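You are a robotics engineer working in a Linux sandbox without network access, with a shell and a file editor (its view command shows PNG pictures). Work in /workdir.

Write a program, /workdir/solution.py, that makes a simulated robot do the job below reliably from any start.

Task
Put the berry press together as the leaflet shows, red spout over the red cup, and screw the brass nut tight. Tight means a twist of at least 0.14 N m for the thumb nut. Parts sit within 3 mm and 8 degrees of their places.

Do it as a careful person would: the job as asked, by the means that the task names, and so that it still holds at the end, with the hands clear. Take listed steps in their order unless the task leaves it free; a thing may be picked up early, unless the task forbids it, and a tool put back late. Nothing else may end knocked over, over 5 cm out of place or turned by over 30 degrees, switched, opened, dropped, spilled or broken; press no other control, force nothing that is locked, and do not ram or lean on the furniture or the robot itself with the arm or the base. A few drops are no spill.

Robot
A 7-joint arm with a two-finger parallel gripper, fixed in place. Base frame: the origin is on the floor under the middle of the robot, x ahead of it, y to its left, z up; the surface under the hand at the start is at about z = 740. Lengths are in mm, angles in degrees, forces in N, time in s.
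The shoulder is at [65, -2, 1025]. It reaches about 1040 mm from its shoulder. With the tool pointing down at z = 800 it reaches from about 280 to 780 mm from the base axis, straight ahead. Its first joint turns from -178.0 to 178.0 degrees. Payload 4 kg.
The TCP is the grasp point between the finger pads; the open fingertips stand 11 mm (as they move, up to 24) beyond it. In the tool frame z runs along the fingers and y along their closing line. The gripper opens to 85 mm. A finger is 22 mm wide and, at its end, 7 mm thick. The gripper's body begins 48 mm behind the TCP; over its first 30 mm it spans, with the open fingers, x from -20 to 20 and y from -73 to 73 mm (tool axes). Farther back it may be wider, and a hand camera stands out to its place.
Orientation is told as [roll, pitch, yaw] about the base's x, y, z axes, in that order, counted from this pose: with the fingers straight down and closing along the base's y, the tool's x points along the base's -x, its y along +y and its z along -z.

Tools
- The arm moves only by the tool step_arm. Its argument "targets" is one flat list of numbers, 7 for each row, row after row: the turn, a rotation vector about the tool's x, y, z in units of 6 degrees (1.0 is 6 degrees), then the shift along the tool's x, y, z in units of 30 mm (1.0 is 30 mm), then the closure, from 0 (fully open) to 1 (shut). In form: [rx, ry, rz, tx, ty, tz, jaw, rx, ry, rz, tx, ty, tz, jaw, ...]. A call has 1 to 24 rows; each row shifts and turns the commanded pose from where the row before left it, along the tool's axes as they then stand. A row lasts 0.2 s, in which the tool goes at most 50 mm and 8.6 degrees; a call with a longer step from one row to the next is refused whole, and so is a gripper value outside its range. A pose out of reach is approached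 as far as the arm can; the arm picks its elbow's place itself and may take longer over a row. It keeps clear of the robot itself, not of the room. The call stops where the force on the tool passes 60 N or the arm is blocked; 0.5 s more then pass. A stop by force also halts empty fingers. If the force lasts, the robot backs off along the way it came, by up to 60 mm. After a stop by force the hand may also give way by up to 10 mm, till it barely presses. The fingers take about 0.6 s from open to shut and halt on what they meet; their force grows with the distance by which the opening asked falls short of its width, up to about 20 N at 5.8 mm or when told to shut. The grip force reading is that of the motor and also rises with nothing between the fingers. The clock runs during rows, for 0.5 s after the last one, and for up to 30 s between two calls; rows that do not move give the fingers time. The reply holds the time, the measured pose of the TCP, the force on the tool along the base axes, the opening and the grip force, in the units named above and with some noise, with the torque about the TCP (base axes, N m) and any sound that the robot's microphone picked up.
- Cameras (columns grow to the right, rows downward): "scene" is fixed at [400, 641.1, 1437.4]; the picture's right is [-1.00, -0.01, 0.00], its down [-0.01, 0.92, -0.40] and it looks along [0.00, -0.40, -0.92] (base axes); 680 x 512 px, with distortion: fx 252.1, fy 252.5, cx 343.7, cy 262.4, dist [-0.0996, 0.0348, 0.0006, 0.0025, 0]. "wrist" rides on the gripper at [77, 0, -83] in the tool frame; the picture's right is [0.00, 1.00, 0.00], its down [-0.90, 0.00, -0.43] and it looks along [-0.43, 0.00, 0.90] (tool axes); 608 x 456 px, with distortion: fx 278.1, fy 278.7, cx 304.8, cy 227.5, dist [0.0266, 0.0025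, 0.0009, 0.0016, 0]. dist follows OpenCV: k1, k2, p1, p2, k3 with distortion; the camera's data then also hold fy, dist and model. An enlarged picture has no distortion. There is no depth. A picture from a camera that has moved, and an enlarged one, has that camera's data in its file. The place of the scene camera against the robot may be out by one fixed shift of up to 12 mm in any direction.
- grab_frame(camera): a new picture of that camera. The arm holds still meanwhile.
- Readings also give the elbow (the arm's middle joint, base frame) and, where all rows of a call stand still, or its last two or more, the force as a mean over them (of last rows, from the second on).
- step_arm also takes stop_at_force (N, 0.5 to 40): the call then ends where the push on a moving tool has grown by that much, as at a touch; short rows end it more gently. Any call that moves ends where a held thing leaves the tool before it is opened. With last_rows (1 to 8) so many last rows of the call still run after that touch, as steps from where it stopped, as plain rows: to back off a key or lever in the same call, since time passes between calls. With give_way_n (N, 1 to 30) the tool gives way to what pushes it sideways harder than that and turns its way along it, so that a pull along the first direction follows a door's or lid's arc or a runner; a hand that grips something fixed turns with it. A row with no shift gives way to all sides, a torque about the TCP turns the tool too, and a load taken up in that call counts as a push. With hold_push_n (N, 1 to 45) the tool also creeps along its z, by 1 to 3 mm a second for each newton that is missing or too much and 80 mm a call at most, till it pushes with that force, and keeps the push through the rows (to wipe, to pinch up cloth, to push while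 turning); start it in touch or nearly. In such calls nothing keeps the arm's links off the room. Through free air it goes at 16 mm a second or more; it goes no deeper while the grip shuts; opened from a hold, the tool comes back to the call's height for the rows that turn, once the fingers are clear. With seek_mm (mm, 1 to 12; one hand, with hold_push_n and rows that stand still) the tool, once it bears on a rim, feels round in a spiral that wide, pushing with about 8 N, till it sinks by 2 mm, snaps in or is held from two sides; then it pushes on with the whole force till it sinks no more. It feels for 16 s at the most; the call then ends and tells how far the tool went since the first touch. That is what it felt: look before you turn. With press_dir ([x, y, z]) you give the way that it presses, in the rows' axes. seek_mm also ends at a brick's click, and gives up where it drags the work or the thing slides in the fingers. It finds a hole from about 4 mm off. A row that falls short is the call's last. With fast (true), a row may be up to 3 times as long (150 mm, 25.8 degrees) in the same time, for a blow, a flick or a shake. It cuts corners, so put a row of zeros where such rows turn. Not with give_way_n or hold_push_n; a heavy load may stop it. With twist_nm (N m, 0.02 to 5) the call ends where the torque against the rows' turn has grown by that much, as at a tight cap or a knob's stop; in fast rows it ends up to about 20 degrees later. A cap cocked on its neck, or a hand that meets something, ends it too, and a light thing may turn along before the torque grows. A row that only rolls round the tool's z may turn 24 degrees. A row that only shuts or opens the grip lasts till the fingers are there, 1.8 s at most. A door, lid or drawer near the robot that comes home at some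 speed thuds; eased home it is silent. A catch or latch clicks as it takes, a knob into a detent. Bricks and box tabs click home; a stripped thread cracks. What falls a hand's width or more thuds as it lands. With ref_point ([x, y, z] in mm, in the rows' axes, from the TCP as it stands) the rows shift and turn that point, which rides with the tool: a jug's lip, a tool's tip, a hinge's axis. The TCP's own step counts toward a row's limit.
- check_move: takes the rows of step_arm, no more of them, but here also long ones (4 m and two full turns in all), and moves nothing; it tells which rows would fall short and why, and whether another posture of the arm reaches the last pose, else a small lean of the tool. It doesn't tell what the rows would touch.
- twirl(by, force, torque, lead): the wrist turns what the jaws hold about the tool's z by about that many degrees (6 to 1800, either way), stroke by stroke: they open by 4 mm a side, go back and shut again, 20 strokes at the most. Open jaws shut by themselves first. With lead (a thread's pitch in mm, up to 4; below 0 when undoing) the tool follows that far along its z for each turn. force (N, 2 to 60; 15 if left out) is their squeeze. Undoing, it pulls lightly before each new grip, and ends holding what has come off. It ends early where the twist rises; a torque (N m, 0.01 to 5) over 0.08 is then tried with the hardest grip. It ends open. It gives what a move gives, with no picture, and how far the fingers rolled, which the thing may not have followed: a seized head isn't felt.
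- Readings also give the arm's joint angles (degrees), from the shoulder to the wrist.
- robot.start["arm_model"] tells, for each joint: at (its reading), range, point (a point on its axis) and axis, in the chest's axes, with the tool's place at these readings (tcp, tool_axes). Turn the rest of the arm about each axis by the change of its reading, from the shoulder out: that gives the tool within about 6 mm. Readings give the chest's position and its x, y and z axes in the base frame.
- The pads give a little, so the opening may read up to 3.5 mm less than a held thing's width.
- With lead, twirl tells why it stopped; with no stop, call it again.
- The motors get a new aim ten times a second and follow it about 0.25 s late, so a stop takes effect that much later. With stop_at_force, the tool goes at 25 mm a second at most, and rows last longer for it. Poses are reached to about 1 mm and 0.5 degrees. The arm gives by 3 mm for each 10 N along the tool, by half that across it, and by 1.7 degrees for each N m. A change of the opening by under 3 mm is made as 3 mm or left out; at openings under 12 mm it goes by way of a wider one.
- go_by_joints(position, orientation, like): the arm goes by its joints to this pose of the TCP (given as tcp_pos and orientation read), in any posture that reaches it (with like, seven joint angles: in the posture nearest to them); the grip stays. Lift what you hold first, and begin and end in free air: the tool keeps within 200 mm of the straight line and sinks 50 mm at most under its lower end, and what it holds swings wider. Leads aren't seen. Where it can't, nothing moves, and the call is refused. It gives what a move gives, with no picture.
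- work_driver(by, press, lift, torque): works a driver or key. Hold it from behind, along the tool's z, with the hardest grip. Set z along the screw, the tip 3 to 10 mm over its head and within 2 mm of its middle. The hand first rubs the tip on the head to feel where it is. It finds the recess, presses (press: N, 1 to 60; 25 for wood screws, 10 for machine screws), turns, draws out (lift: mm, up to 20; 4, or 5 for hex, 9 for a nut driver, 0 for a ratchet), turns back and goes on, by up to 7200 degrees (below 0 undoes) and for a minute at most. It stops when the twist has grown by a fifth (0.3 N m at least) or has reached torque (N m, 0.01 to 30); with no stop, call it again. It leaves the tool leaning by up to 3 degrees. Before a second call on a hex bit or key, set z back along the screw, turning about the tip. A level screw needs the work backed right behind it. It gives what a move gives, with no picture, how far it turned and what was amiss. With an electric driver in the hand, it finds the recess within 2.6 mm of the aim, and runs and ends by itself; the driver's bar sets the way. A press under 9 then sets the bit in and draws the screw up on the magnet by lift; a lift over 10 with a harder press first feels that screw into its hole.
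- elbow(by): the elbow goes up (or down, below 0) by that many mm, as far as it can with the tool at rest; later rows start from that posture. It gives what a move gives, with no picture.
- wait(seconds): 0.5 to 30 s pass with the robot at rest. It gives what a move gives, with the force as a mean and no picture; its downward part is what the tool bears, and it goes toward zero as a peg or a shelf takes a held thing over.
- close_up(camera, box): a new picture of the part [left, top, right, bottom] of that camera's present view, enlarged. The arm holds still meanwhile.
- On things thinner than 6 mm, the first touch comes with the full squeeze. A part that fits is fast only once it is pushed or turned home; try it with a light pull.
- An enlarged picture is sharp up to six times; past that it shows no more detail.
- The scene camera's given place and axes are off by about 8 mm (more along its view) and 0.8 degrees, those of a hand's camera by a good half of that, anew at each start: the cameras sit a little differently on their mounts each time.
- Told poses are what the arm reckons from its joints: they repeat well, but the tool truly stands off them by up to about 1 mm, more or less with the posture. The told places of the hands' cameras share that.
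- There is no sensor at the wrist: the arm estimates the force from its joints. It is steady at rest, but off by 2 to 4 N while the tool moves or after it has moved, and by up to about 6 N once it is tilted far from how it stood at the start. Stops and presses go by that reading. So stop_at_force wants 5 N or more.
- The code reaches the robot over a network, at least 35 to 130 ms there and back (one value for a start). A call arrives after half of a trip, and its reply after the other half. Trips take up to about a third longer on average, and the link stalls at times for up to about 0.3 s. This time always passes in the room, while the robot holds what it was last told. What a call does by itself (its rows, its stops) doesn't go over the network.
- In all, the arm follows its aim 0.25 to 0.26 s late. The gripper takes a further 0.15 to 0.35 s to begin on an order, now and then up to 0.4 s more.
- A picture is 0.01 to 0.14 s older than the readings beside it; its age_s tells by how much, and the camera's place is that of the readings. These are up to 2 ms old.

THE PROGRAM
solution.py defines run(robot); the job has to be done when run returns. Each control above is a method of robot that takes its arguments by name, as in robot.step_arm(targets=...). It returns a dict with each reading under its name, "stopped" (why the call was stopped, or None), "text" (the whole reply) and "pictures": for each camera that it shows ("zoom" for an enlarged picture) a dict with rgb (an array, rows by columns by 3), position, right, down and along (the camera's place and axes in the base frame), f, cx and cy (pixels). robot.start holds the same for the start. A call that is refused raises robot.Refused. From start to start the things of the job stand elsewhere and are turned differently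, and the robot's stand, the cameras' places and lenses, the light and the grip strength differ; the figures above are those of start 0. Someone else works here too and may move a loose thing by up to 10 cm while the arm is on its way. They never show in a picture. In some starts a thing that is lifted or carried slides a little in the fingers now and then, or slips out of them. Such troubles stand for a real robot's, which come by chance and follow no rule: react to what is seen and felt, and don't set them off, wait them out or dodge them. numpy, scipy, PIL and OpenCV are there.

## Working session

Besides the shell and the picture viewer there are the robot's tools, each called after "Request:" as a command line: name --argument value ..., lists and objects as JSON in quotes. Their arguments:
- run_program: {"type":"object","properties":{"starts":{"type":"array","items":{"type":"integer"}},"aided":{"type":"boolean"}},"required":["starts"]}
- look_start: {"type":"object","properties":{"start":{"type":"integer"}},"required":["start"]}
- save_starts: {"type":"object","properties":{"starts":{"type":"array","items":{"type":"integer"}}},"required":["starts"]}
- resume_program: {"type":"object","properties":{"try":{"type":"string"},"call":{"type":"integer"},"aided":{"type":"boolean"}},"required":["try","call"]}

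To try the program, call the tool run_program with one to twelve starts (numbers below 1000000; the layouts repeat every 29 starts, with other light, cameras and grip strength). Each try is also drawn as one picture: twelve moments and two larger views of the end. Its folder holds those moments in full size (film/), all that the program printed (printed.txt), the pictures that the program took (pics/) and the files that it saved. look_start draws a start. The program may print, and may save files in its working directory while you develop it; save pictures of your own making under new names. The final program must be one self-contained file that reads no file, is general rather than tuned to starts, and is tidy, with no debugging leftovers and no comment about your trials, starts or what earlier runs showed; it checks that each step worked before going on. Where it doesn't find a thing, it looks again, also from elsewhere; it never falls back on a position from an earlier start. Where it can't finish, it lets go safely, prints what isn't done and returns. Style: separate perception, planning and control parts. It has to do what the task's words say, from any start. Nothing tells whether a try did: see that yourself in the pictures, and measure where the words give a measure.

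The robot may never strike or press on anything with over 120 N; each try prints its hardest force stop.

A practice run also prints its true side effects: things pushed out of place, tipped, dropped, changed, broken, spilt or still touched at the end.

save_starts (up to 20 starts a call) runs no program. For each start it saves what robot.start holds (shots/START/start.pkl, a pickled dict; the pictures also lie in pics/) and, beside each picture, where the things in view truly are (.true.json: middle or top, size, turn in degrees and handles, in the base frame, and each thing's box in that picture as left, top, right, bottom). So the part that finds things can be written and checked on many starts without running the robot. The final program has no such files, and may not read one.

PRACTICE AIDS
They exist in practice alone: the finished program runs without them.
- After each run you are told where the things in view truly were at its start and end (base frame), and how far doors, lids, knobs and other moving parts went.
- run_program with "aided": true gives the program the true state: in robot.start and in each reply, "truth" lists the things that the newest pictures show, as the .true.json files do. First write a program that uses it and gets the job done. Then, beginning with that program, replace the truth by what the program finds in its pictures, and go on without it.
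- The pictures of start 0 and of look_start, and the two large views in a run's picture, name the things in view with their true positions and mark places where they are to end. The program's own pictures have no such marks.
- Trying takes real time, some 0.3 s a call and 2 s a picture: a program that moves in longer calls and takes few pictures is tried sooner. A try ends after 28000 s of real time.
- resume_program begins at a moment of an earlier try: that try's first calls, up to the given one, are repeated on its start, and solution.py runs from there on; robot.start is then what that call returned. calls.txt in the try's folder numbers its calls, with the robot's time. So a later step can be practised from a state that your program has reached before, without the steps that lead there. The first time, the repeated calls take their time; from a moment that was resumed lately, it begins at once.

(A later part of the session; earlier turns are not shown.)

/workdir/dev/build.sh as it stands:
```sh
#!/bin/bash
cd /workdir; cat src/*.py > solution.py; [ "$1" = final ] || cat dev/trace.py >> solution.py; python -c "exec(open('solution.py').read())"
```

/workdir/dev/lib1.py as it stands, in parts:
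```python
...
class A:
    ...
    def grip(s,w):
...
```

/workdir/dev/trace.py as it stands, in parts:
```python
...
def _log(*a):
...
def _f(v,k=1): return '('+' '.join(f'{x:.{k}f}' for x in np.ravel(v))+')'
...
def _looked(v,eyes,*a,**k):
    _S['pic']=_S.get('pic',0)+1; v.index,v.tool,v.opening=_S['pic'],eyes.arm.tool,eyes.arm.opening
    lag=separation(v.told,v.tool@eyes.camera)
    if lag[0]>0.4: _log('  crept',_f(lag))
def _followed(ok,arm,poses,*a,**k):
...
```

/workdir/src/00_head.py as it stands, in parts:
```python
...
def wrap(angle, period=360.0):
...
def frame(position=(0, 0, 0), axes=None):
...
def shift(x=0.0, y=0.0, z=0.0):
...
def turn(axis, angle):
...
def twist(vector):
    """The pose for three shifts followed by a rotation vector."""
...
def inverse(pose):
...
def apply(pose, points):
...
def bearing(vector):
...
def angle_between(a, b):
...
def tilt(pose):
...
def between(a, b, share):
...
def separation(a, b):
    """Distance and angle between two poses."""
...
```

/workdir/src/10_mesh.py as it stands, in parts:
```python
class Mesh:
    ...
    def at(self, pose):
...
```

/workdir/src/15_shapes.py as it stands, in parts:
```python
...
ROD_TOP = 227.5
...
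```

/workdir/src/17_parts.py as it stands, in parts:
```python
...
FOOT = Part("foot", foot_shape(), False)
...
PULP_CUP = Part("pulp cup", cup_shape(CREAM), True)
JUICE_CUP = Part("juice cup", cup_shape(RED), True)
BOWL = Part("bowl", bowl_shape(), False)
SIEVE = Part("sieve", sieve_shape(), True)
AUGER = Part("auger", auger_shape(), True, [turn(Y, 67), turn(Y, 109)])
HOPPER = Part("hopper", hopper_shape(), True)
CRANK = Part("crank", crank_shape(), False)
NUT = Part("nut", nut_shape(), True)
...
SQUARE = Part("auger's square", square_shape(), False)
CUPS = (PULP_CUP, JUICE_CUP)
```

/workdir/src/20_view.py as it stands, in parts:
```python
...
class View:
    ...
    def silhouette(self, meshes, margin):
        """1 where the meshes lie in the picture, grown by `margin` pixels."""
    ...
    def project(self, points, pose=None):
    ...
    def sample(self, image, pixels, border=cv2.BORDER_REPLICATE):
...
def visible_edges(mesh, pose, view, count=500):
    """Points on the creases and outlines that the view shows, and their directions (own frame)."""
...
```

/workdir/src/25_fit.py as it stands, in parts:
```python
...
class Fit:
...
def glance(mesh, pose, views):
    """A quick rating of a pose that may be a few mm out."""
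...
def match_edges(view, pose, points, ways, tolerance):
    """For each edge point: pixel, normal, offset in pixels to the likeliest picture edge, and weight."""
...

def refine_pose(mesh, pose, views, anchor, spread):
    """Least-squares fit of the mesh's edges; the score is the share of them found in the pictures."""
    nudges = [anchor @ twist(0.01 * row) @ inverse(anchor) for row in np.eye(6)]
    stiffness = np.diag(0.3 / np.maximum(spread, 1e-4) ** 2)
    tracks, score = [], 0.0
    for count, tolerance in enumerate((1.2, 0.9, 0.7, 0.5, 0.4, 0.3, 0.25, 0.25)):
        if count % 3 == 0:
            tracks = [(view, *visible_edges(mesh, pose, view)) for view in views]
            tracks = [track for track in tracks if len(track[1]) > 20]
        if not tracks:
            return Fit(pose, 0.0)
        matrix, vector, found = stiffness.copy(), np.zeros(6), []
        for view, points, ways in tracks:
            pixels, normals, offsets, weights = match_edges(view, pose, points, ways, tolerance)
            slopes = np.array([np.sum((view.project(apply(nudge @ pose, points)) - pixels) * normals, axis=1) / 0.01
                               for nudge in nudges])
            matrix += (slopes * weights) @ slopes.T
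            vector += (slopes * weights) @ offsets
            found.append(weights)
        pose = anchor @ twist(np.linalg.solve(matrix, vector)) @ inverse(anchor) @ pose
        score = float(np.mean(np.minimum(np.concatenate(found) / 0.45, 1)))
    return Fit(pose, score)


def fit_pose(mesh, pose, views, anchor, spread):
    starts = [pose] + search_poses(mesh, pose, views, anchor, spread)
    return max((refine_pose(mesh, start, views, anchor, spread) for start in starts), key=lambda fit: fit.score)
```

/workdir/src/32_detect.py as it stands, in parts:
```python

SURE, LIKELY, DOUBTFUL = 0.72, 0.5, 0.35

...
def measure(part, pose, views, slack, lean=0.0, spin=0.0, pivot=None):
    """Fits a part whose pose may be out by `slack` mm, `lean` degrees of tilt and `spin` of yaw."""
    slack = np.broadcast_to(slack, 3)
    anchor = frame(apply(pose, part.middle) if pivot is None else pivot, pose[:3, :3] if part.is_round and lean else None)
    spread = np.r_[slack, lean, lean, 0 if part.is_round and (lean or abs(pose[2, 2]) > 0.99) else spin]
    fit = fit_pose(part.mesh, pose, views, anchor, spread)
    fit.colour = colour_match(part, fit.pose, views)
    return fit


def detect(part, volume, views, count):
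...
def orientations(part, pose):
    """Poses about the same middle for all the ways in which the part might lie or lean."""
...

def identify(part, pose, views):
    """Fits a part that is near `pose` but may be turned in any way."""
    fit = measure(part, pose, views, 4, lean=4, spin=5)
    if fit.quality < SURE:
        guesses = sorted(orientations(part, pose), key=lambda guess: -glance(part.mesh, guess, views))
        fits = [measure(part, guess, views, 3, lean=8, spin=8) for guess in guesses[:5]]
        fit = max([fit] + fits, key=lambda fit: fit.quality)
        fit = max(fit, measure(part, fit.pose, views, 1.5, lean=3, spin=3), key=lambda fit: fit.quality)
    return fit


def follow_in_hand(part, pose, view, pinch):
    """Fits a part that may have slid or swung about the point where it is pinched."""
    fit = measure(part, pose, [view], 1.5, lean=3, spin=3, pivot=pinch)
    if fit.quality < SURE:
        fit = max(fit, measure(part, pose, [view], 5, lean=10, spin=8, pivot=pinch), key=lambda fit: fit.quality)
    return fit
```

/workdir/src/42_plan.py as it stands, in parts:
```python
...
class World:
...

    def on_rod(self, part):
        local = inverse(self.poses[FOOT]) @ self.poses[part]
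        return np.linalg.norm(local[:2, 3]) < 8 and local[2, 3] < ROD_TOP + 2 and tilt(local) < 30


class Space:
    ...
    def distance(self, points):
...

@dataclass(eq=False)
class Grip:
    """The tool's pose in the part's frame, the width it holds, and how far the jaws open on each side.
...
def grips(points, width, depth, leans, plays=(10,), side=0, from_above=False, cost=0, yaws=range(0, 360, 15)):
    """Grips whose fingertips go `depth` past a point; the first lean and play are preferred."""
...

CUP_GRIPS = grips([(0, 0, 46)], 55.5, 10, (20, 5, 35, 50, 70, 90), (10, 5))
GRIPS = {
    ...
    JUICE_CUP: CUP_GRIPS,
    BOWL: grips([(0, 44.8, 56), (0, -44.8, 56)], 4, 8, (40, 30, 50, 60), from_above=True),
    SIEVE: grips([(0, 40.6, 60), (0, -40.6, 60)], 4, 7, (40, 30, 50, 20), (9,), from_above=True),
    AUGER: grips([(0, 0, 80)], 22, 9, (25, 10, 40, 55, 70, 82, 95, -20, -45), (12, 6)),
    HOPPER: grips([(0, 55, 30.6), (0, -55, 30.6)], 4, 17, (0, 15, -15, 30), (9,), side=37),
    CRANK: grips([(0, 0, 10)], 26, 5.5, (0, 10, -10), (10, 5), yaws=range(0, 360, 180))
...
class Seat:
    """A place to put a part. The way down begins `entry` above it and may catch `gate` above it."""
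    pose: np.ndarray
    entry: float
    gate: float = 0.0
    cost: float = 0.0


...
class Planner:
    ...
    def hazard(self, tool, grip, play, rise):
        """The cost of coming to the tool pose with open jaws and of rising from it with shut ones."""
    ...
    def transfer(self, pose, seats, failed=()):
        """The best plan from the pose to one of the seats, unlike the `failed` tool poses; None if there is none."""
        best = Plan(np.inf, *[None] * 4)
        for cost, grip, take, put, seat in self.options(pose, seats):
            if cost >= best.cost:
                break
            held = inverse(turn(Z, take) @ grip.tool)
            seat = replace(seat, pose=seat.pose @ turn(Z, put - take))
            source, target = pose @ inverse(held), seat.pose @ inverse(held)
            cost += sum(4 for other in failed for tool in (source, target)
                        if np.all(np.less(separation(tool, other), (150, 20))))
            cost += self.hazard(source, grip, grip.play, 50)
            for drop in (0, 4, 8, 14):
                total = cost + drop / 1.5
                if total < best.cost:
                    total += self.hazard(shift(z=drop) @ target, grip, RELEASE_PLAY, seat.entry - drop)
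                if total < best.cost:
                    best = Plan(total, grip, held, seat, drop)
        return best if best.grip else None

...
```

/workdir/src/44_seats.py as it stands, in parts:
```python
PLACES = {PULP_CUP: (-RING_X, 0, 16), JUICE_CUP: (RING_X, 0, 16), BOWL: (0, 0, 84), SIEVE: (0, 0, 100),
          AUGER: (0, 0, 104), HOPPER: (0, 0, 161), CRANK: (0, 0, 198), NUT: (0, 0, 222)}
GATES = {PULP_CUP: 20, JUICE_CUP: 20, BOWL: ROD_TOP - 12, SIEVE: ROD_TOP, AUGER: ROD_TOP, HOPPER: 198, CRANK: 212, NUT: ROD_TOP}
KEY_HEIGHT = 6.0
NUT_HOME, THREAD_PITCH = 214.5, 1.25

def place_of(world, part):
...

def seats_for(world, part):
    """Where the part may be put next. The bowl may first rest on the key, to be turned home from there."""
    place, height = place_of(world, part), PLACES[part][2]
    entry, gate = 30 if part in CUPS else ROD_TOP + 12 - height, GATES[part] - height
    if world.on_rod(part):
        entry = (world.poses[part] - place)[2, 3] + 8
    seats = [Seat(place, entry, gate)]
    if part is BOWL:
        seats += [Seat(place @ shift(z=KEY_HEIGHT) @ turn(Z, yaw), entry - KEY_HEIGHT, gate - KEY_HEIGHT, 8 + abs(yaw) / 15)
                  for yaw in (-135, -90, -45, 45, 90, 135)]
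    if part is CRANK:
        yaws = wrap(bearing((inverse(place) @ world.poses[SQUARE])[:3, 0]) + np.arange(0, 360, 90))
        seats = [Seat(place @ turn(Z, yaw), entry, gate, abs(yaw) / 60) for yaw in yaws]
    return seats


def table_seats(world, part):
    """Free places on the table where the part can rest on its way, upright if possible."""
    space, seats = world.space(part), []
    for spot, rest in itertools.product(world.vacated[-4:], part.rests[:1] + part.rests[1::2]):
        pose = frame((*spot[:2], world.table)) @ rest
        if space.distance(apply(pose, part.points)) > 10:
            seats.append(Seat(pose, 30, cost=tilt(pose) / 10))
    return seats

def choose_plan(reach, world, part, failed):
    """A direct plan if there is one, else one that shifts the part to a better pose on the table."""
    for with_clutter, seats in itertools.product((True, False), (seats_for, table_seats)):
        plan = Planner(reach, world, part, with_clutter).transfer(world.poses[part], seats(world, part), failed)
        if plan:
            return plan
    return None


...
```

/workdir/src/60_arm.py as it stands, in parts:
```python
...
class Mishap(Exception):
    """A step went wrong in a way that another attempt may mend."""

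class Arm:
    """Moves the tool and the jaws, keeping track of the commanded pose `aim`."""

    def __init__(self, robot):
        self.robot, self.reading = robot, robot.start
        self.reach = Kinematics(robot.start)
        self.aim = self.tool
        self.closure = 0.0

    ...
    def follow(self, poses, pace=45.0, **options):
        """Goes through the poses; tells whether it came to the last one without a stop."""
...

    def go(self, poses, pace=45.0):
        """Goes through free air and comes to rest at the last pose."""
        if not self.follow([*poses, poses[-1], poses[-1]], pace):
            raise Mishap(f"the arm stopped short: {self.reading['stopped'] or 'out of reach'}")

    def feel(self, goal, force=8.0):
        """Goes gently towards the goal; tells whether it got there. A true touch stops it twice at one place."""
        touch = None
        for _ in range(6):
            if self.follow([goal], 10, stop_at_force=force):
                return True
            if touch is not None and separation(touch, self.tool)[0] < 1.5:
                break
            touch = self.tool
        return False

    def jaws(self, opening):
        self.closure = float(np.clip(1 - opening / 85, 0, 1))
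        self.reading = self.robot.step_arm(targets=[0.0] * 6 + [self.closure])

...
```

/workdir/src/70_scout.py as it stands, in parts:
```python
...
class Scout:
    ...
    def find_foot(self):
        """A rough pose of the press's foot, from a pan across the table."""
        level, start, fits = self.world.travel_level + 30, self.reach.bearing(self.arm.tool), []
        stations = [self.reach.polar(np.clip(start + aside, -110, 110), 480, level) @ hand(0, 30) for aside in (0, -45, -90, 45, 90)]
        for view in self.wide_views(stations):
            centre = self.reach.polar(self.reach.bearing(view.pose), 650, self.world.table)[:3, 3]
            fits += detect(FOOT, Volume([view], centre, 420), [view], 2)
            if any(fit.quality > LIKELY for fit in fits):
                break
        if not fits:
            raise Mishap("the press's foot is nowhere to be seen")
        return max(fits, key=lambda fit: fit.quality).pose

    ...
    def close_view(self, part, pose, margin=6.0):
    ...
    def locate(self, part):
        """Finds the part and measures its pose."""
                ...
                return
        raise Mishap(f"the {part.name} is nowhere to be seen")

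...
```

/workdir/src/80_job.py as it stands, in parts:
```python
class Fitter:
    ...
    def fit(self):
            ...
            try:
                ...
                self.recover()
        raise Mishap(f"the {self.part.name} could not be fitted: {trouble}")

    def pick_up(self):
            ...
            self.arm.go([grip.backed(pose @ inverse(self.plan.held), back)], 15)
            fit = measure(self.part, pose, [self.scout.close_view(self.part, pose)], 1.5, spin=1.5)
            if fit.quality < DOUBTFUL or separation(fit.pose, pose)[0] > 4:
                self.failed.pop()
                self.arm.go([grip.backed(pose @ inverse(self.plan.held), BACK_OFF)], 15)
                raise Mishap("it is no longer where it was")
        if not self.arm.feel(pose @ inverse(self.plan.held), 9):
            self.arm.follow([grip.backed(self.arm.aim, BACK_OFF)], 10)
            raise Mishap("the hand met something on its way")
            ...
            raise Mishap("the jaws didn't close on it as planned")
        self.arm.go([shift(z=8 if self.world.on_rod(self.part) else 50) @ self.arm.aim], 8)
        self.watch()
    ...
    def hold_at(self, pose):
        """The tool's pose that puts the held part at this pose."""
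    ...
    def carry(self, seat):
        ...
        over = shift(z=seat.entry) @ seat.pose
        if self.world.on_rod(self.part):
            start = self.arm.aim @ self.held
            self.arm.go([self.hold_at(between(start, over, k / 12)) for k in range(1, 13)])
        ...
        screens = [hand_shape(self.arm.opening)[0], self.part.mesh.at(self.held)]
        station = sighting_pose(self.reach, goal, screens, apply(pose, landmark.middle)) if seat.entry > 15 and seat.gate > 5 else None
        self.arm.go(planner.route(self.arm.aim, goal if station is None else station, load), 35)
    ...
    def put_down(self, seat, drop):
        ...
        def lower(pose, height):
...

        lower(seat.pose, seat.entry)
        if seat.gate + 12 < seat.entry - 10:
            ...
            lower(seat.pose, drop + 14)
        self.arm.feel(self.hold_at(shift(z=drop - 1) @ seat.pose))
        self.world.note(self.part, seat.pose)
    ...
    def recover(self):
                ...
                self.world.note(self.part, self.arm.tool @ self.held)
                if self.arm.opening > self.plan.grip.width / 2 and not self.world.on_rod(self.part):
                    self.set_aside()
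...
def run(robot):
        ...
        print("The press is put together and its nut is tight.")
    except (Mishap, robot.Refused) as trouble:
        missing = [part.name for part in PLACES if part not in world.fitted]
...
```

```bash
cd /workdir && cat > dev/sub.py <<'EOF'
def sub(f,a,b):
    import glob
    f=glob.glob('/workdir/src/'+f+'*')[0] if '/' not in f else '/workdir/'+f
    s=open(f).read(); assert s.count(a)==1,(f,s.count(a),a); open(f,'w').write(s.replace(a,b))
def cut(f,a,b,new):
    """replace from a up to (not including) b"""
    import glob
    f=glob.glob('/workdir/src/'+f+'*')[0]; s=open(f).read(); i=s.index(a); j=s.index(b,i) if b else len(s); open(f,'w').write(s[:i]+new+s[j:])
EOF
python - <<'EOF'
exec(open('/workdir/dev/sub.py').read())
cut('25','def refine_pose','def fit_pose','''def edge_score(mesh, pose, tracks):
    """The share of the mesh's edges that the pictures show; its outline counts most, as glare can hide the rest."""
    found, worth = [], []
    for view, points, ways in tracks:
        pixels, normals, _, weights = match_edges(view, pose, points, ways, 0.45)
        body = view.silhouette([mesh.at(pose)], 0)
        found.append(np.minimum(weights / 0.45, 1))
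        worth.append(1 - 0.65 * view.sample(body, pixels + 3 * normals) * view.sample(body, pixels - 3 * normals))
    return float(np.average(np.concatenate(found), weights=np.concatenate(worth)))


def refine_pose(mesh, pose, views, anchor, spread):
    """Least-squares fit of the mesh's edges to those of the pictures."""
    nudges = [anchor @ twist(0.01 * row) @ inverse(anchor) for row in np.eye(6)]
    stiffness, tracks = np.diag(0.3 / np.maximum(spread, 1e-4) ** 2), []
    for count, tolerance in enumerate((1.2, 0.9, 0.7, 0.5, 0.4, 0.3, 0.3)):
        if count % 3 == 0:
            tracks = [(view, *visible_edges(mesh, pose, view)) for view in views]
            tracks = [track for track in tracks if len(track[1]) > 20]
        if not tracks:
            return Fit(pose, 0.0)
        matrix, vector = stiffness.copy(), np.zeros(6)
        for view, points, ways in tracks:
            pixels, normals, offsets, weights = match_edges(view, pose, points, ways, tolerance)
            slopes = np.array([np.sum((view.project(apply(nudge @ pose, points)) - pixels) * normals, axis=1) / 0.01
                               for nudge in nudges])
            matrix += (slopes * weights) @ slopes.T
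            vector += (slopes * weights) @ offsets
        pose = anchor @ twist(np.linalg.solve(matrix, vector)) @ inverse(anchor) @ pose
    return Fit(pose, edge_score(mesh, pose, tracks))


''')
sub('32','''    fit = fit_pose(part.mesh, pose, views, anchor, spread)
''','''    fit = fit_pose(part.mesh, pose, views, anchor, spread)
    if part is BOWL and spin > 2:
        turned = [refine_pose(part.mesh, fit.pose @ turn(Z, yaw), views, anchor, spread) for yaw in (-12, -7, -3, 3, 7, 12)]
        fit = max([fit] + turned, key=lambda fit: fit.score)
''')
cut('32','def identify','def follow_in_hand','''def identify(part, pose, views):
    """Fits a part that is near `pose` but may be turned in any way."""
    expected = measure(part, pose, views, 4, lean=4, spin=5)
    if expected.quality > SURE:
        return expected
    guesses = sorted(orientations(part, pose), key=lambda guess: -glance(part.mesh, guess, views))
    other = max((measure(part, guess, views, 3, lean=8, spin=8) for guess in guesses[:5]), key=lambda fit: fit.quality)
    other = max(other, measure(part, other.pose, views, 1.5, lean=3, spin=3), key=lambda fit: fit.quality)
    return other if other.quality > expected.quality + 0.04 else expected


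''')
sub('32','0.72, 0.5, 0.35','0.78, 0.55, 0.4')
sub('42','''CUP_GRIPS =''','''def wall_grips(inner, outer, rim, depth, leans):
    """Pinches on a round wall, centred on as much of the leaning pads as lies under its rim."""
    found = []
    for lean in leans:
        slope = np.radians(lean)
        front, back = 11 * np.cos(slope), -11 / np.cos(slope) - depth * np.tan(slope)
        chord = np.sqrt(inner ** 2 - (front - back) ** 2 / 4)
        points = [(-(front + back) / 2, side * (chord + outer) / 2, rim - depth) for side in (1, -1)]
        found += grips(points, round(outer - chord), 0, (lean,), (9,), from_above=True, cost=abs(lean - leans[0]) / 10)
    return found


CUP_GRIPS =''')
cut('42','    BOWL: grips(','    AUGER: grips','''    BOWL: wall_grips(43.6, 46, 66, 16, (40, 30, 50, 20)),
    SIEVE: wall_grips(39.4, 42, 68, 13, (40, 30, 50, 20)),
''')
sub('42','(0, 15, -15, 30), (9,), side=37','(0, 15, -15), (9,), side=37')
cut('42','''    """A place to put a part.''','''@dataclass(eq=False)
class Plan''','''    """A place to put a part. The way down begins `entry` above it and may catch at the heights `gates`."""
    pose: np.ndarray
    entry: float
    gates: tuple = ()
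    cost: float = 0.0


''')
sub('42','''    def on_rod(self, part):
        local = inverse(self.poses[FOOT]) @ self.poses[part]
        return np.linalg.norm(local[:2, 3]) < 8 and local[2, 3] < ROD_TOP + 2 and tilt(local) < 30
''','''    def on_rod(self, pose):
        local = inverse(self.poses[FOOT]) @ pose
        return np.linalg.norm(local[:2, 3]) < 8 and local[2, 3] < ROD_TOP + 2 and tilt(local) < 30

    def rise(self, pose, goal):
        """How far a part has to be lifted straight up on its way to the goal."""
        if not self.on_rod(pose):
            return 50.0
        return 8.0 if self.on_rod(goal) else self.table + ROD_TOP + 10 - pose[2, 3]
''')
sub('42','cost += self.hazard(source, grip, grip.play, 50)','cost += self.hazard(source, grip, grip.play, self.world.rise(pose, seat.pose))')
cut('44','GATES =','NUT_HOME','''GATES = {PULP_CUP: [20], JUICE_CUP: [20], BOWL: [ROD_TOP - 12, 90], SIEVE: [ROD_TOP], AUGER: [ROD_TOP],
         HOPPER: [198, 168], CRANK: [212], NUT: [ROD_TOP]}
''')
cut('44','def seats_for','def choose_plan','''def seats_for(world, part):
    """The ways in which the part goes into its place; the crank has four."""
    place, height = place_of(world, part), PLACES[part][2]
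    entry = 30 if part in CUPS else ROD_TOP + 12 - height
    if world.on_rod(world.poses[part]):
        entry = (world.poses[part] - place)[2, 3] + 8
    gates = tuple(gate - height for gate in GATES[part] if gate - height < entry)
    yaws = wrap(bearing((inverse(place) @ world.poses[SQUARE])[:3, 0]) + np.arange(0, 360, 90)) if part is CRANK else [0]
    return [Seat(place @ turn(Z, yaw), entry, gates, abs(yaw) / 60) for yaw in yaws]


def table_seats(world, part):
    """Free places on the table where the part can rest on its way, if possible turned as it is to end up."""
    space, place, seats = world.space(part), place_of(world, part), []
    for spot, rest in itertools.product([apply(world.poses[part], part.middle)] + world.vacated[-3:], part.rests[::2]):
        pose = frame((*spot[:2], world.table)) @ rest
        if space.distance(apply(pose, part.points)) > 10:
            askew = tilt(pose) if part.is_round else angle_between(pose[:3, 0], place[:3, 0])
            seats.append(Seat(pose, 30, cost=askew / 12))
    return seats


''')
cut('60','    def go(self','    def jaws','''    def go(self, poses, pace=45.0):
        """Goes through free air, comes to rest at the last pose and corrects the drift of `aim`."""
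        if not self.follow([*poses, poses[-1], poses[-1]], pace):
            raise Mishap(f"the arm stopped short: {self.reading['stopped'] or 'out of reach'}")
        self.aim = between(self.aim, self.tool, 0.9 if separation(self.aim, self.tool)[0] > 1.5 else 0.35)

    def feel(self, goal, force=8.0):
        """Goes gently towards the goal; tells whether it got there. A true touch stops it twice at one place."""
        for attempt in range(6):
            start, way = self.aim, (goal - self.aim)[:3, 3]
            if self.follow([goal], 10, stop_at_force=force):
                return True
            if "row's line" in (self.reading["stopped"] or ""):
                self.aim = between(start, goal, np.clip((self.tool - start)[:3, 3] @ way / (way @ way + 1e-6), -1, 1))
            if attempt and separation(start, self.aim)[0] < 1.5:
                break
        return False

''')
sub('60','''class Arm:''','''class Impasse(Exception):
    """The job can't be taken any further."""


class Arm:''')
sub('70','raise Mishap("the press','raise Impasse("the press')
sub('70','raise Mishap(f"the {part.name} is nowhere','raise Impasse(f"the {part.name} is nowhere')
sub('80','raise Mishap(f"the {self.part.name} could','raise Impasse(f"the {self.part.name} could')
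sub('80','except (Mishap, robot','except (Impasse, Mishap, robot')
sub('80','''            fit = measure(self.part, pose, [self.scout.close_view(self.part, pose)], 1.5, spin=1.5)
''','''            fit = measure(self.part, pose, [self.scout.close_view(self.part, pose)], (1.5, 1.5, 0), spin=1.5)
''')
sub('80','''                raise Mishap("it is no longer where it was")
''','''                raise Mishap("it is no longer where it was")
            pose = fit.pose
''')
sub('80','shift(z=8 if self.world.on_rod(self.part) else 50)','shift(z=self.world.rise(pose, self.plan.seat.pose))')
sub('80','''        if self.world.on_rod(self.part):
            start''','''        if self.world.on_rod(self.world.poses[self.part]) and self.world.on_rod(seat.pose):
            start''')
sub('80',' if seat.entry > 15 and seat.gate > 5 else None',' if self.world.on_rod(seat.pose) else None')
sub('80','not self.world.on_rod(self.part)','not self.world.on_rod(self.world.poses[self.part])')
cut('80','        lower(seat.pose, seat.entry)','        self.arm.feel(self.hold_at(shift(z=drop - 1)','''        for gate in seat.gates:
            for x, y, yaw in self.NUDGES:
                lower(seat.pose, gate + 6)
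                if lower(seat.pose @ shift(x, y) @ turn(Z, 0 if self.part.is_round else yaw), max(gate - 8, drop)):
                    break
            else:
                self.failed.append(self.arm.aim)
                raise Mishap("it catches on the way into its place")
''')
sub('dev/trace.py',"    if lag[0]>0.4: _log('  crept',_f(lag))","    if lag[0]>1.3: _log('  crept',_f(lag))")
EOF
sed -i 's/; rm -f log.txt//' dev/build.sh; echo 'rm -f log.txt' >> dev/build.sh; dev/build.sh; python dev/p1.py 6 7 | cut -c1-200
```

```text
6 9 pulp  c1 -2/20>-49/20 | juice c1 36/20>28/20 | bowl c20 -52/40>66/40 d4 | sieve c8 -14/40>-23/40 d8 | auger c11 -177/65>-11/55 | hoppe c0 -36/37>-5/37 | crank c5 -18/0>4/0 S2 | nut c9 -92/8>4/8 0
7 7 pulp  c1 -6/20>-47/20 | juice c1 -37/20>29/20 | bowl c6 -71/40>48/40 S4 | sieve c8 40/40>-21/40 d8 | auger c2 37/25>-9/25 | hoppe c0 -43/37>-19/37 | crank c8 111/0>-69/0 | nut c0 -6/8>6/8 0
```

Request:
run_program --starts '[1,7,2,11]' --aided true

```text
start 1: the program ran to its end; ended at 820 s after 415 calls; force stops 0; side effects: none; picture: runs/020_start1/film.png
truly, at the start (base frame, mm): berry press foot middle [477.0, 535.0, 854.0], turned -44.0 degrees; pulp cup middle [232.0, 539.0, 769.0], turned -141.0 degrees; juice cup middle [380.0, 417.0, 769.0], turned 91.0 degrees; press bowl middle [278.0, 785.0, 773.0], turned 53.0 degrees; cone sieve middle [167.0, 621.0, 774.0], turned 80.0 degrees; auger middle [480.0, 163.0, 794.0], turned 48.0 degrees; hopper middle [655.0, 371.0, 755.0], turned -143.0 degrees; berry press crank middle [313.0, 484.0, 762.0], turned 61.0 degrees; thumb nut middle [584.0, 300.0, 749.0], turned 130.0 degrees; drying board middle [520.0, 220.0, 763.0], turned -19.0 degrees
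truly, at the end (base frame, mm): berry press foot middle [477.0, 535.0, 854.0], turned -44.0 degrees; pulp cup middle [414.0, 598.0, 785.0], turned 159.0 degrees; juice cup middle [542.0, 474.0, 785.0], turned 137.0 degrees; press bowl middle [476.0, 537.0, 857.0], turned -45.0 degrees; cone sieve middle [477.0, 536.0, 874.0], turned 6.0 degrees; auger middle [477.0, 535.0, 898.0], turned 120.0 degrees; hopper middle [477.0, 536.0, 916.0], turned -113.0 degrees; berry press crank middle [514.0, 557.0, 957.0], turned 30.0 degrees; thumb nut middle [477.0, 535.0, 964.0], turned 147.0 degrees; leaflet middle [623.0, 685.0, 873.0], turned -48.0 degrees; drying board middle [520.0, 220.0, 763.0], turned -19.0 degrees
truly, parts that move: egg box lid turns from 0 (shut) to 150 (open) degrees: -0 at the start, -0 to -0 on the way, -0 at the end
The press is put together and its nut is tight.
None 83

start 7: the program ran to its end; ended at 503 s after 219 calls; force stops 0; side effects: none; picture: runs/020_start7/film.png
truly, at the start (base frame, mm): berry press foot middle [435.0, 513.0, 854.0], turned -45.0 degrees; pulp cup middle [163.0, 643.0, 769.0], turned -15.0 degrees; juice cup middle [359.0, 376.0, 769.0], turned 134.0 degrees; press bowl middle [260.0, 745.0, 773.0], turned 154.0 degrees; cone sieve middle [111.0, 503.0, 774.0], turned 102.0 degrees; auger middle [450.0, 168.0, 794.0], turned 146.0 degrees; hopper middle [586.0, 326.0, 755.0], turned -147.0 degrees; berry press crank middle [262.0, 475.0, 762.0], turned 173.0 degrees; thumb nut middle [609.0, 206.0, 749.0], turned -83.0 degrees; drying board middle [499.0, 210.0, 763.0], turned -40.0 degrees
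truly, at the end (base frame, mm): berry press foot middle [435.0, 513.0, 854.0], turned -45.0 degrees; pulp cup middle [372.0, 576.0, 785.0], turned -76.0 degrees; juice cup middle [499.0, 450.0, 785.0], turned -165.0 degrees; press bowl middle [434.0, 514.0, 857.0], turned -45.0 degrees; cone sieve middle [435.0, 513.0, 874.0], turned 14.0 degrees; auger middle [450.0, 168.0, 794.0], turned 146.0 degrees; hopper middle [586.0, 326.0, 755.0], turned -147.0 degrees; berry press crank middle [262.0, 475.0, 762.0], turned 173.0 degrees; thumb nut middle [609.0, 206.0, 749.0], turned -83.0 degrees; drying board middle [499.0, 210.0, 763.0], turned -40.0 degrees; leaflet middle [608.0, 618.0, 873.0], turned -46.0 degrees
truly, parts that move: egg box lid turns from 0 (shut) to 150 (open) degrees: -0 at the start, -0 to -0 on the way, -0 at the end
Not done: the auger could not be fitted: the arm stopped short: out of reach. Still to fit: auger, hopper, crank, nut; the nut is not known to be tight.
['the arm stopped short: out of reach', 'the arm stopped short: out of reach', 'the arm stopped short: out of reach', 'the arm stopped short: out of reach', 'the arm stopped short: out of reach', 'the arm stopped short: out of reach', 'the arm stopped short: out of reach'] 70

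start 2: the program ran to its end; ended at 193 s after 86 calls; force stops 0; side effects: bp juice is still touched; picture: runs/020_start2/film.png
truly, at the start (base frame, mm): berry press foot middle [399.0, 472.0, 854.0], turned -47.0 degrees; pulp cup middle [306.0, 378.0, 769.0], turned -9.0 degrees; juice cup middle [405.0, 145.0, 769.0], turned -123.0 degrees; press bowl middle [216.0, 647.0, 773.0], turned 135.0 degrees; cone sieve middle [102.0, 519.0, 774.0], turned -33.0 degrees; auger middle [375.0, 291.0, 794.0], turned -170.0 degrees; hopper middle [573.0, 337.0, 755.0], turned -118.0 degrees; berry press crank middle [206.0, 365.0, 762.0], turned -36.0 degrees; thumb nut middle [624.0, 224.0, 749.0], turned 54.0 degrees; egg box lid middle [630.0, -106.0, 814.0], turned to -0.0 degrees (shut 0.0, open 150.0); egg box middle [629.0, -106.0, 773.0], turned 145.0 degrees; drying board middle [479.0, 192.0, 763.0], turned -45.0 degrees
truly, at the end (base frame, mm): berry press foot middle [399.0, 472.0, 854.0], turned -47.0 degrees; pulp cup middle [339.0, 537.0, 785.0], turned -11.0 degrees; juice cup middle [439.0, 395.0, 1063.0], turned 175.0 degrees; press bowl middle [216.0, 647.0, 773.0], turned 135.0 degrees; cone sieve middle [102.0, 519.0, 774.0], turned -33.0 degrees; auger middle [375.0, 291.0, 794.0], turned -170.0 degrees; hopper middle [573.0, 337.0, 755.0], turned -118.0 degrees; berry press crank middle [206.0, 365.0, 762.0], turned -36.0 degrees; thumb nut middle [624.0, 224.0, 749.0], turned 54.0 degrees; leaflet middle [549.0, 634.0, 873.0], turned -47.0 degrees; drying board middle [479.0, 192.0, 763.0], turned -45.0 degrees
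truly, parts that move: egg box lid turns from 0 (shut) to 150 (open) degrees: -0 at the start, -0 to -0 on the way, -0 at the end
Not done: it found no way there; nothing moved. Still to fit: juice cup, bowl, sieve, auger, hopper, crank, nut; the nut is not known to be tight.
['the arm stopped short: out of reach', 'the arm stopped short: out of reach'] 41

start 11: the program ran to its end; ended at 755 s after 395 calls; force stops 0; side effects: none; picture: runs/020_start11/film.png
truly, at the start (base frame, mm): berry press foot middle [448.0, 603.0, 854.0], turned -43.0 degrees; pulp cup middle [447.0, 385.0, 769.0], turned -24.0 degrees; juice cup middle [286.0, 402.0, 769.0], turned 145.0 degrees; press bowl middle [222.0, 729.0, 773.0], turned -40.0 degrees; cone sieve middle [217.0, 553.0, 774.0], turned 12.0 degrees; auger middle [474.0, 219.0, 794.0], turned -109.0 degrees; hopper middle [613.0, 393.0, 755.0], turned 150.0 degrees; berry press crank middle [340.0, 482.0, 762.0], turned 111.0 degrees; thumb nut middle [361.0, 315.0, 749.0], turned 22.0 degrees
truly, at the end (base frame, mm): berry press foot middle [448.0, 603.0, 854.0], turned -43.0 degrees; pulp cup middle [383.0, 665.0, 785.0], turned -37.0 degrees; juice cup middle [514.0, 543.0, 785.0], turned 102.0 degrees; press bowl middle [447.0, 605.0, 857.0], turned -43.0 degrees; cone sieve middle [448.0, 604.0, 874.0], turned -16.0 degrees; auger middle [448.0, 604.0, 898.0], turned -136.0 degrees; hopper middle [449.0, 604.0, 916.0], turned 168.0 degrees; berry press crank middle [479.0, 634.0, 957.0], turned 44.0 degrees; thumb nut middle [448.0, 603.0, 964.0], turned -49.0 degrees; leaflet middle [596.0, 732.0, 873.0], turned -45.0 degrees; drying board middle [515.0, 298.0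, 763.0], turned -45.0 degrees
truly, parts that move: egg box lid turns from 0 (shut) to 150 (open) degrees: -0 at the start, -0 to -0 on the way, -0 at the end
The press is put together and its nut is tight.
None 82
```

```bash
cd /workdir; tail -12 runs/020_start2/log.txt | cut -c1-520; echo; grep -A8 -m1 "locate auger" runs/020_start7/log.txt | cut -c1-420; grep -B3 -m1 MISHAP runs/020_start7/log.txt | cut -c1-520; echo; grep -A60 "locate auger" runs/020_start1/log.txt | cut -c1-175 | sed 's/ttilt/t/; s/moved/m/'
```

```text
[140] o8 watch pulp cup s0.79 c0.51 at(337.3 537.9 756.8) tilt 0.2 moved(-0.2 0.4 0.5)(-0.1 0.1 -0.0) err(-2.6 -0.0 -1.2) ttilt 1 dyaw 8.5
[157] o9 locate pulp cup s0.81 c0.86 at(338.2 537.0 755.9) tilt 0.2 moved(0.9 -0.6 -0.5)(-0.1 0.3 -0.0) err(-0.7 0.1 -0.1) ttilt 0 dyaw 8.7
[167] o10 locate juice cup s0.90 c0.96 at(404.1 144.7 740.7) tilt 0.3 moved(1.5 2.9 0.7)(-0.2 -0.2 -0.0) err(-1.0 -0.2 0.7) ttilt 0 dyaw 123.0
[167] PLAN juice cup c2.5 98/20>27/20 d0 S0 play10 seat(459.3 405.4 756.6)
[178] o11 pick_up juice cup s0.94 c0.98 at(405.3 144.2 740.7) tilt 0.3 moved(1.2 -0.5 -0.0)(0.0 0.0 -0.0) err(0.2 -0.8 0.7) ttilt 0 dyaw 123.0
[180] o12 pick_up juice cup s0.71 c0.97 at(405.5 144.2 740.7) tilt 0.3 moved(0.2 0.0 -0.0)(0.0 0.0 0.0) err(0.5 -0.8 0.7) ttilt 0 dyaw 123.0
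[184]   shut 55.5
[186] o13 watch juice cup s0.91 c1.00 at(407.4 143.6 784.8) tilt 0.5 moved(1.1 -0.7 -5.0)(0.6 0.3 -0.0) err(1.4 -1.6 -4.2) ttilt 0 dyaw 123.0
[190]   follow False  off(0.0 -9.7 13.1) 1.9deg at (458 394 871) F (-0.6 -0.8 1.3) w 55.2 (175 -68 93 98 74 65 -19)  ['out of reach, approached as far as the arm can: row 12 (row 12: joint 1 at its end (1 is at the shoulder); short by 10.0 mm and 2.0 degrees)']
[190] MISHAP the arm stopped short: out of reach
[192]   follow False  off(134.8 14.8 121.6) 64.2deg at (437 393 953) F (-0.3 1.3 1.3) w 54.9 (176 -56 91 98 65 67 -29)  ['out of reach, approached as far as the arm can: row 5 (row 5: joint 1 at its end (1 is at the shoulder); short by 4.0 mm and 1.0 degrees)']
[192] MISHAP the arm stopped short: out of reach

[331] o41 watch sieve s0.88 c0.96 at(435.4 512.0 958.2) tilt 0.7 moved(-0.1 -0.3 -0.3)(-0.1 -0.5 0.0) err(-0.0 -0.9 1.2) ttilt 1 dyaw -102.0
[347] o42 locate sieve s0.84 c0.99 at(434.7 512.6 840.4) tilt 0.3 moved(-0.0 0.0 0.9)(0.3 0.1 0.0) err(-0.3 -0.6 0.4) ttilt 0 dyaw -104.1
[361]   follow False  off(36.5 -27.8 -0.3) 16.8deg at (309 272 1059) F (2.1 -2.1 0.4) w 85.0 (-88 -12 -162 107 40 73 -109)  ["out of reach, approached as far as the arm can: row 23 (row 23: the arm would meet the robot's body; short by 6.0 mm and 2.0 degrees)"]
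[361] MISHAP the arm stopped short: out of reach

[322] o38 locate auger s0.81 c0.59 at(481.2 163.4 738.3) tilt 0.6 m(0.9 0.1 -1.7)(0.2 -0.5 0.0) err(0.7 0.2 -1.7) t 0 dyaw -48.0
[322] PLAN auger c2.7 -52/25>-6/25 d0 S0 play12 seat(477.4 536.1 845.5)
[332] o39 pick_up auger s0.92 c0.64 at(480.2 163.5 741.6) tilt 0.6 m(-1.0 0.2 -0.0)(-0.0 0.0 -0.0) err(-0.3 0.3 1.6) t 0 dyaw -48.0
[334] o40 pick_up auger s0.97 c0.60 at(480.1 163.4 741.6) tilt 0.6 m(-0.0 -0.1 -0.0)(-0.0 0.0 0.0) err(-0.4 0.2 1.6) t 0 dyaw -48.0
[337]   shut 21.5
[339] o41 watch auger s0.93 c0.63 at(480.1 163.6 791.4) tilt 0.3 m(-0.6 -0.1 -0.1)(0.0 0.6 0.0) err(0.2 0.3 1.4) t 0 dyaw -47.0
[344] o42 sight rod s0.92 c1.00 at(477.2 535.9 741.5) tilt 0.1 m(-0.3 -0.3 0.0)(-0.0 0.0 0.0) err(0.1 0.8 1.2) t 0 dyaw -0.1
[344] o43 watch auger s0.90 c0.73 at(444.5 508.2 990.1) tilt 0.7 m(0.7 0.3 -1.0)(0.3 -0.1 0.0) err(0.1 0.6 1.1) t 1 dyaw -43.5
[348] o44 watch auger s0.91 c0.69 at(477.3 536.2 975.7) tilt 0.0 m(0.0 -0.0 0.0)(0.0 0.0 -0.0) err(-0.7 0.2 1.7) t 0 dyaw -44.0
[349] o45 watch auger s0.92 c0.71 at(476.9 535.7 961.8) tilt 0.0 m(-0.2 0.5 0.7)(0.1 -0.1 -0.0) err(-0.1 0.7 1.8) t 0 dyaw -44.0
[365] o46 locate auger s0.93 c0.52 at(477.5 535.8 843.6) tilt 0.1 m(0.4 0.0 -1.9)(-0.1 -0.0 -0.0) err(0.4 0.9 -0.4) t 0 dyaw -44.1
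[374] o47 locate hopper s0.80 c0.93 at(655.1 372.5 740.2) tilt 0.9 m(-0.2 -0.8 -1.3)(0.3 -0.8 0.0) err(0.1 1.3 0.5) t 0 dyaw 143.0
[374] PLAN hopper c0.0 -28/37>-16/37 d0 S0 play9 seat(477.4 536.1 902.5)
[383] o48 pick_up hopper s0.87 c0.94 at(655.9 370.7 742.0) tilt 0.9 m(0.7 -1.8 0.0)(-0.0 0.0 0.0) err(0.8 -0.4 2.3) t 0 dyaw 143.0
[385] o49 pick_up hopper s0.85 c0.94 at(656.1 370.8 742.0) tilt 0.9 m(0.2 0.1 0.0)(0.0 0.0 -0.0) err(1.1 -0.3 2.3) t 0 dyaw 143.0
[388]   shut 6.7
[390] o50 watch hopper s0.87 c0.91 at(654.9 371.3 792.9) tilt 1.7 m(-0.9 1.0 0.6)(1.2 1.6 0.0) err(0.3 -0.1 1.1) t 2 dyaw 144.0
[396] o51 sight rod s0.90 c1.00 at(477.8 536.1 741.5) tilt 0.1 m(0.3 -0.2 0.0)(0.0 0.0 0.0) err(0.7 1.0 1.2) t 0 dyaw -0.1
[396] o52 watch hopper s0.85 c0.91 at(379.1 571.7 990.4) tilt 0.2 m(0.5 -0.2 -0.4)(0.0 -0.1 -0.0) err(1.2 -0.3 1.7) t 0 dyaw 143.9
[401] o53 watch hopper s0.84 c0.91 at(477.4 535.6 945.1) tilt 0.1 m(-0.1 0.1 0.4)(0.0 0.1 0.0) err(0.6 -0.3 1.4) t 0 dyaw 143.7
[402] o54 watch hopper s0.80 c0.89 at(477.6 536.1 931.1) tilt 0.2 m(-0.1 0.2 -0.2)(0.0 -0.1 -0.0) err(0.7 0.1 1.4) t 0 dyaw 143.7
[404] o55 watch hopper s0.82 c0.84 at(478.1 536.0 915.2) tilt 0.2 m(0.2 -0.5 0.2)(-0.1 0.0 -0.0) err(1.2 0.1 1.5) t 0 dyaw 143.7
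[406] o56 watch hopper s0.83 c0.84 at(478.2 536.7 902.9) tilt 0.3 m(-0.1 0.3 0.3)(0.3 0.1 0.0) err(1.3 -0.3 1.2) t 0 dyaw 143.7
[418] o57 locate hopper s0.81 c0.92 at(477.4 537.6 902.0) tilt 0.9 m(-0.2 1.7 -0.4)(0.8 -0.2 0.0) err(0.5 0.4 0.3) t 0 dyaw 143.8
[426] o58 locate_square auger's square s0.62 c0.66 at(480.1 536.9 845.6) tilt 0.1 m(2.6 1.1 2.1)(0.0 -0.0 -8.9) err(3.0 1.0 1.6) t 0 dyaw 36.9
[426] o59 locate_square auger's square s0.72 c0.72 at(478.3 538.3 844.2) tilt 0.1 m(0.8 2.5 0.6)(0.0 -0.0 15.9) err(1.2 2.3 0.2) t 0 dyaw -13.2
[426] o60 locate_square auger's square s0.92 c0.96 at(477.5 536.7 844.4) tilt 0.1 m(-0.1 0.9 0.9)(-0.0 -0.0 13.5) err(0.3 0.7 0.4) t 0 dyaw -0.6
[426] o61 locate_square auger's square s0.92 c0.96 at(477.4 536.6 844.4) tilt 0.1 m(-0.1 0.8 0.9)(-0.0 -0.0 -1.4) err(0.3 0.7 0.4) t 0 dyaw -0.6
[426] o62 locate_square auger's square s0.92 c0.96 at(477.4 536.6 844.4) tilt 0.1 m(-0.1 0.8 0.9)(-0.0 -0.0 -16.4) err(0.3 0.6 0.4) t 0 dyaw -0.6
[426] o63 locate_square auger's square s0.75 c0.44 at(473.6 536.4 841.1) tilt 0.1 m(-3.9 0.6 -2.4)(0.0 -0.0 -8.5) err(-3.5 0.4 -2.9) t 0 dyaw 22.3
[436] o64 locate crank s0.86 c0.79 at(292.2 448.1 737.9) tilt 0.2 m(0.0 -0.8 -3.4)(0.0 -0.1 0.2) err(-0.6 0.7 -1.5) t 0 dyaw 0.1
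[436] PLAN crank c10.5 -2/10>-23/10 d0 S1 play10 seat(477.3 536.0 939.5)
[444] o65 pick_up crank s0.90 c0.89 at(292.4 447.9 741.5) tilt 0.2 m(0.2 -0.2 0.0)(0.0 0.0 -0.1) err(-0.4 0.4 2.1) t 0 dyaw -0.0
[446] o66 pick_up crank s0.87 c0.82 at(292.3 448.5 741.5) tilt 0.2 m(-0.1 0.6 -0.0)(0.0 -0.0 -0.0) err(-0.4 1.0 2.1) t 0 dyaw -0.1
[450]   shut 25.9
[452] o67 watch crank s0.87 c0.86 at(292.3 448.5 791.3) tilt 1.3 m(-0.0 0.2 -0.7)(1.1 -0.6 -0.2) err(-0.5 0.6 1.7) t 0 dyaw -0.3
[456] o68 sight auger's square s0.86 c1.00 at(477.3 536.2 844.4) tilt 0.1 m(-0.2 -0.5 0.0)(0.0 0.0 0.5) err(0.1 0.2 0.4) t 0 dyaw -0.1
[456] o69 watch crank s0.86 c0.96 at(418.0 536.7 991.4) tilt 0.8 m(0.1 0.4 0.2)(0.6 -0.6 0.1) err(0.1 1.1 2.4) t 1 dyaw -0.3
[460] o70 watch crank s0.88 c0.92 at(477.8 535.2 958.9) tilt 0.0 m(0.3 -0.1 0.3)(-0.1 0.1 -0.0) err(0.1 0.9 2.3) t 2 dyaw -0.4
[461] o71 watch crank s0.91 c0.94 at(477.5 535.6 945.0) tilt 0.2 m(0.0 -0.0 -0.2)(0.1 0.0 0.1) err(-0.2 1.3 2.5) t 2 dyaw -0.2
[474] o72 locate crank s0.86 c0.95 at(477.5 536.0 936.9) tilt 2.8 m(0.3 0.4 -2.6)(-2.1 2.0 -0.3) err(-0.5 0.3 0.4) t 4 dyaw 0.5
[485] o73 locate nut s0.94 c0.96 at(584.7 301.0 738.8) tilt 0.8 m(-0.2 0.2 -1.2)(0.5 -0.7 -0.0) err(0.6 0.9 -0.7) t 0 dyaw -130.0
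[485] PLAN nut c0.0 0/9>-6/8 d0 S0 play10 seat(477.3 536.0 963.5)
[493] o74 pick_up nut s0.93 c0.93 at(584.8 300.4 741.6) tilt 0.8 m(0.1 -0.6 0.0)(-0.0 0.0 0.0) err(0.6 0.3 2.1) t 0 dyaw -130.0
[495] o75 pick_up nut s0.95 c0.95 at(584.9 300.4 741.6) tilt 0.8 m(0.1 -0.0 0.0)(-0.0 0.0 -0.0) err(0.7 0.3 2.1) t 0 dyaw -130.0
[498]   shut 30.0
[501] o76 watch nut s0.97 c0.94 at(585.3 299.6 793.4) tilt 1.2 m(0.5 -0.7 0.4)(-1.0 -0.5 -0.0) err(0.1 0.7 1.8) t 1 dyaw -130.0
[504] o77 sight rod s0.99 c1.00 at(477.4 536.3 741.5) tilt 0.1 m(-0.2 0.1 0.0)(0.0 -0.0 0.0) err(0.2 1.2 1.2) t 0 dyaw -0.1
[504] o78 watch nut s0.97 c0.93 at(431.1 496.9 990.8) tilt 0.5 m(-0.6 -0.4 -0.5)(-0.3 0.7 0.0) err(0.2 0.9 1.3) t 1 dyaw -130.3
[508] o79 watch nut s0.99 c0.92 at(477.5 536.6 975.3) tilt 1.0 m(0.3 1.0 0.9)(1.0 -0.4 0.0) err(0.4 1.4 2.8) t 0 dyaw -130.2
[509] o80 watch nut s0.99 c0.93 at(477.6 536.3 963.7) tilt 0.8 m(0.3 -0.4 -0.4)(0.5 -0.1 -0.0) err(0.5 1.1 2.2) t 0 dyaw -130.2
[522] o81 locate nut s0.93 c0.94 at(476.8 535.8 962.4) tilt 0.6 m(-0.3 -0.3 -1.1)(0.5 0.5 0.0) err(-0.1 0.7 0.9) t 0 dyaw -130.1
[626]   follow True  off(-1.4 -1.6 -0.6) 0.2deg at (476 530 990) F (-0.8 -1.3 1.3) w 43.7 (30 60 -68 42 49 88 28)  []
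[654]   follow True  off(-1.6 -1.1 -0.6) 0.5deg at (476 530 989) F (-0.1 0.3 1.5) w 43.3 (30 60 -68 42 49 88 27)  []
[682]   follow True  off(-1.1 -1.8 0.5) 0.2deg at (476 530 989) F (0.9 -1.3 -0.3) w 43.3 (30 60 -68 42 49 88 28)  []
[709]   follow True  off(-1.1 -1.8 0.0) 0.1deg at (476 530 987) F (-1.3 -1.1 1.3) w 43.3 (30 60 -67 42 48 87 28)  []
[750] twist 0.22 False 30.0 None
[761] o82 locate nut s0.92 c0.95 at(477.2 536.2 954.3) tilt 0.6 m(0.4 0.4 -8.1)(-0.2 -0.9 -0.0) err(0.1 1.1 -0.2) t 0 dyaw 154.8
[810] twist 0.22 True 0.0 the twist at the wrist rose to the torque asked for
[820] o83 locate nut s0.93 c0.93 at(477.3 535.9 954.4) tilt 0.5 m(0.0 -0.3 0.1)(0.0 0.2 0.0) err(0.2 0.8 -0.1) t 0 dyaw -131.2
```

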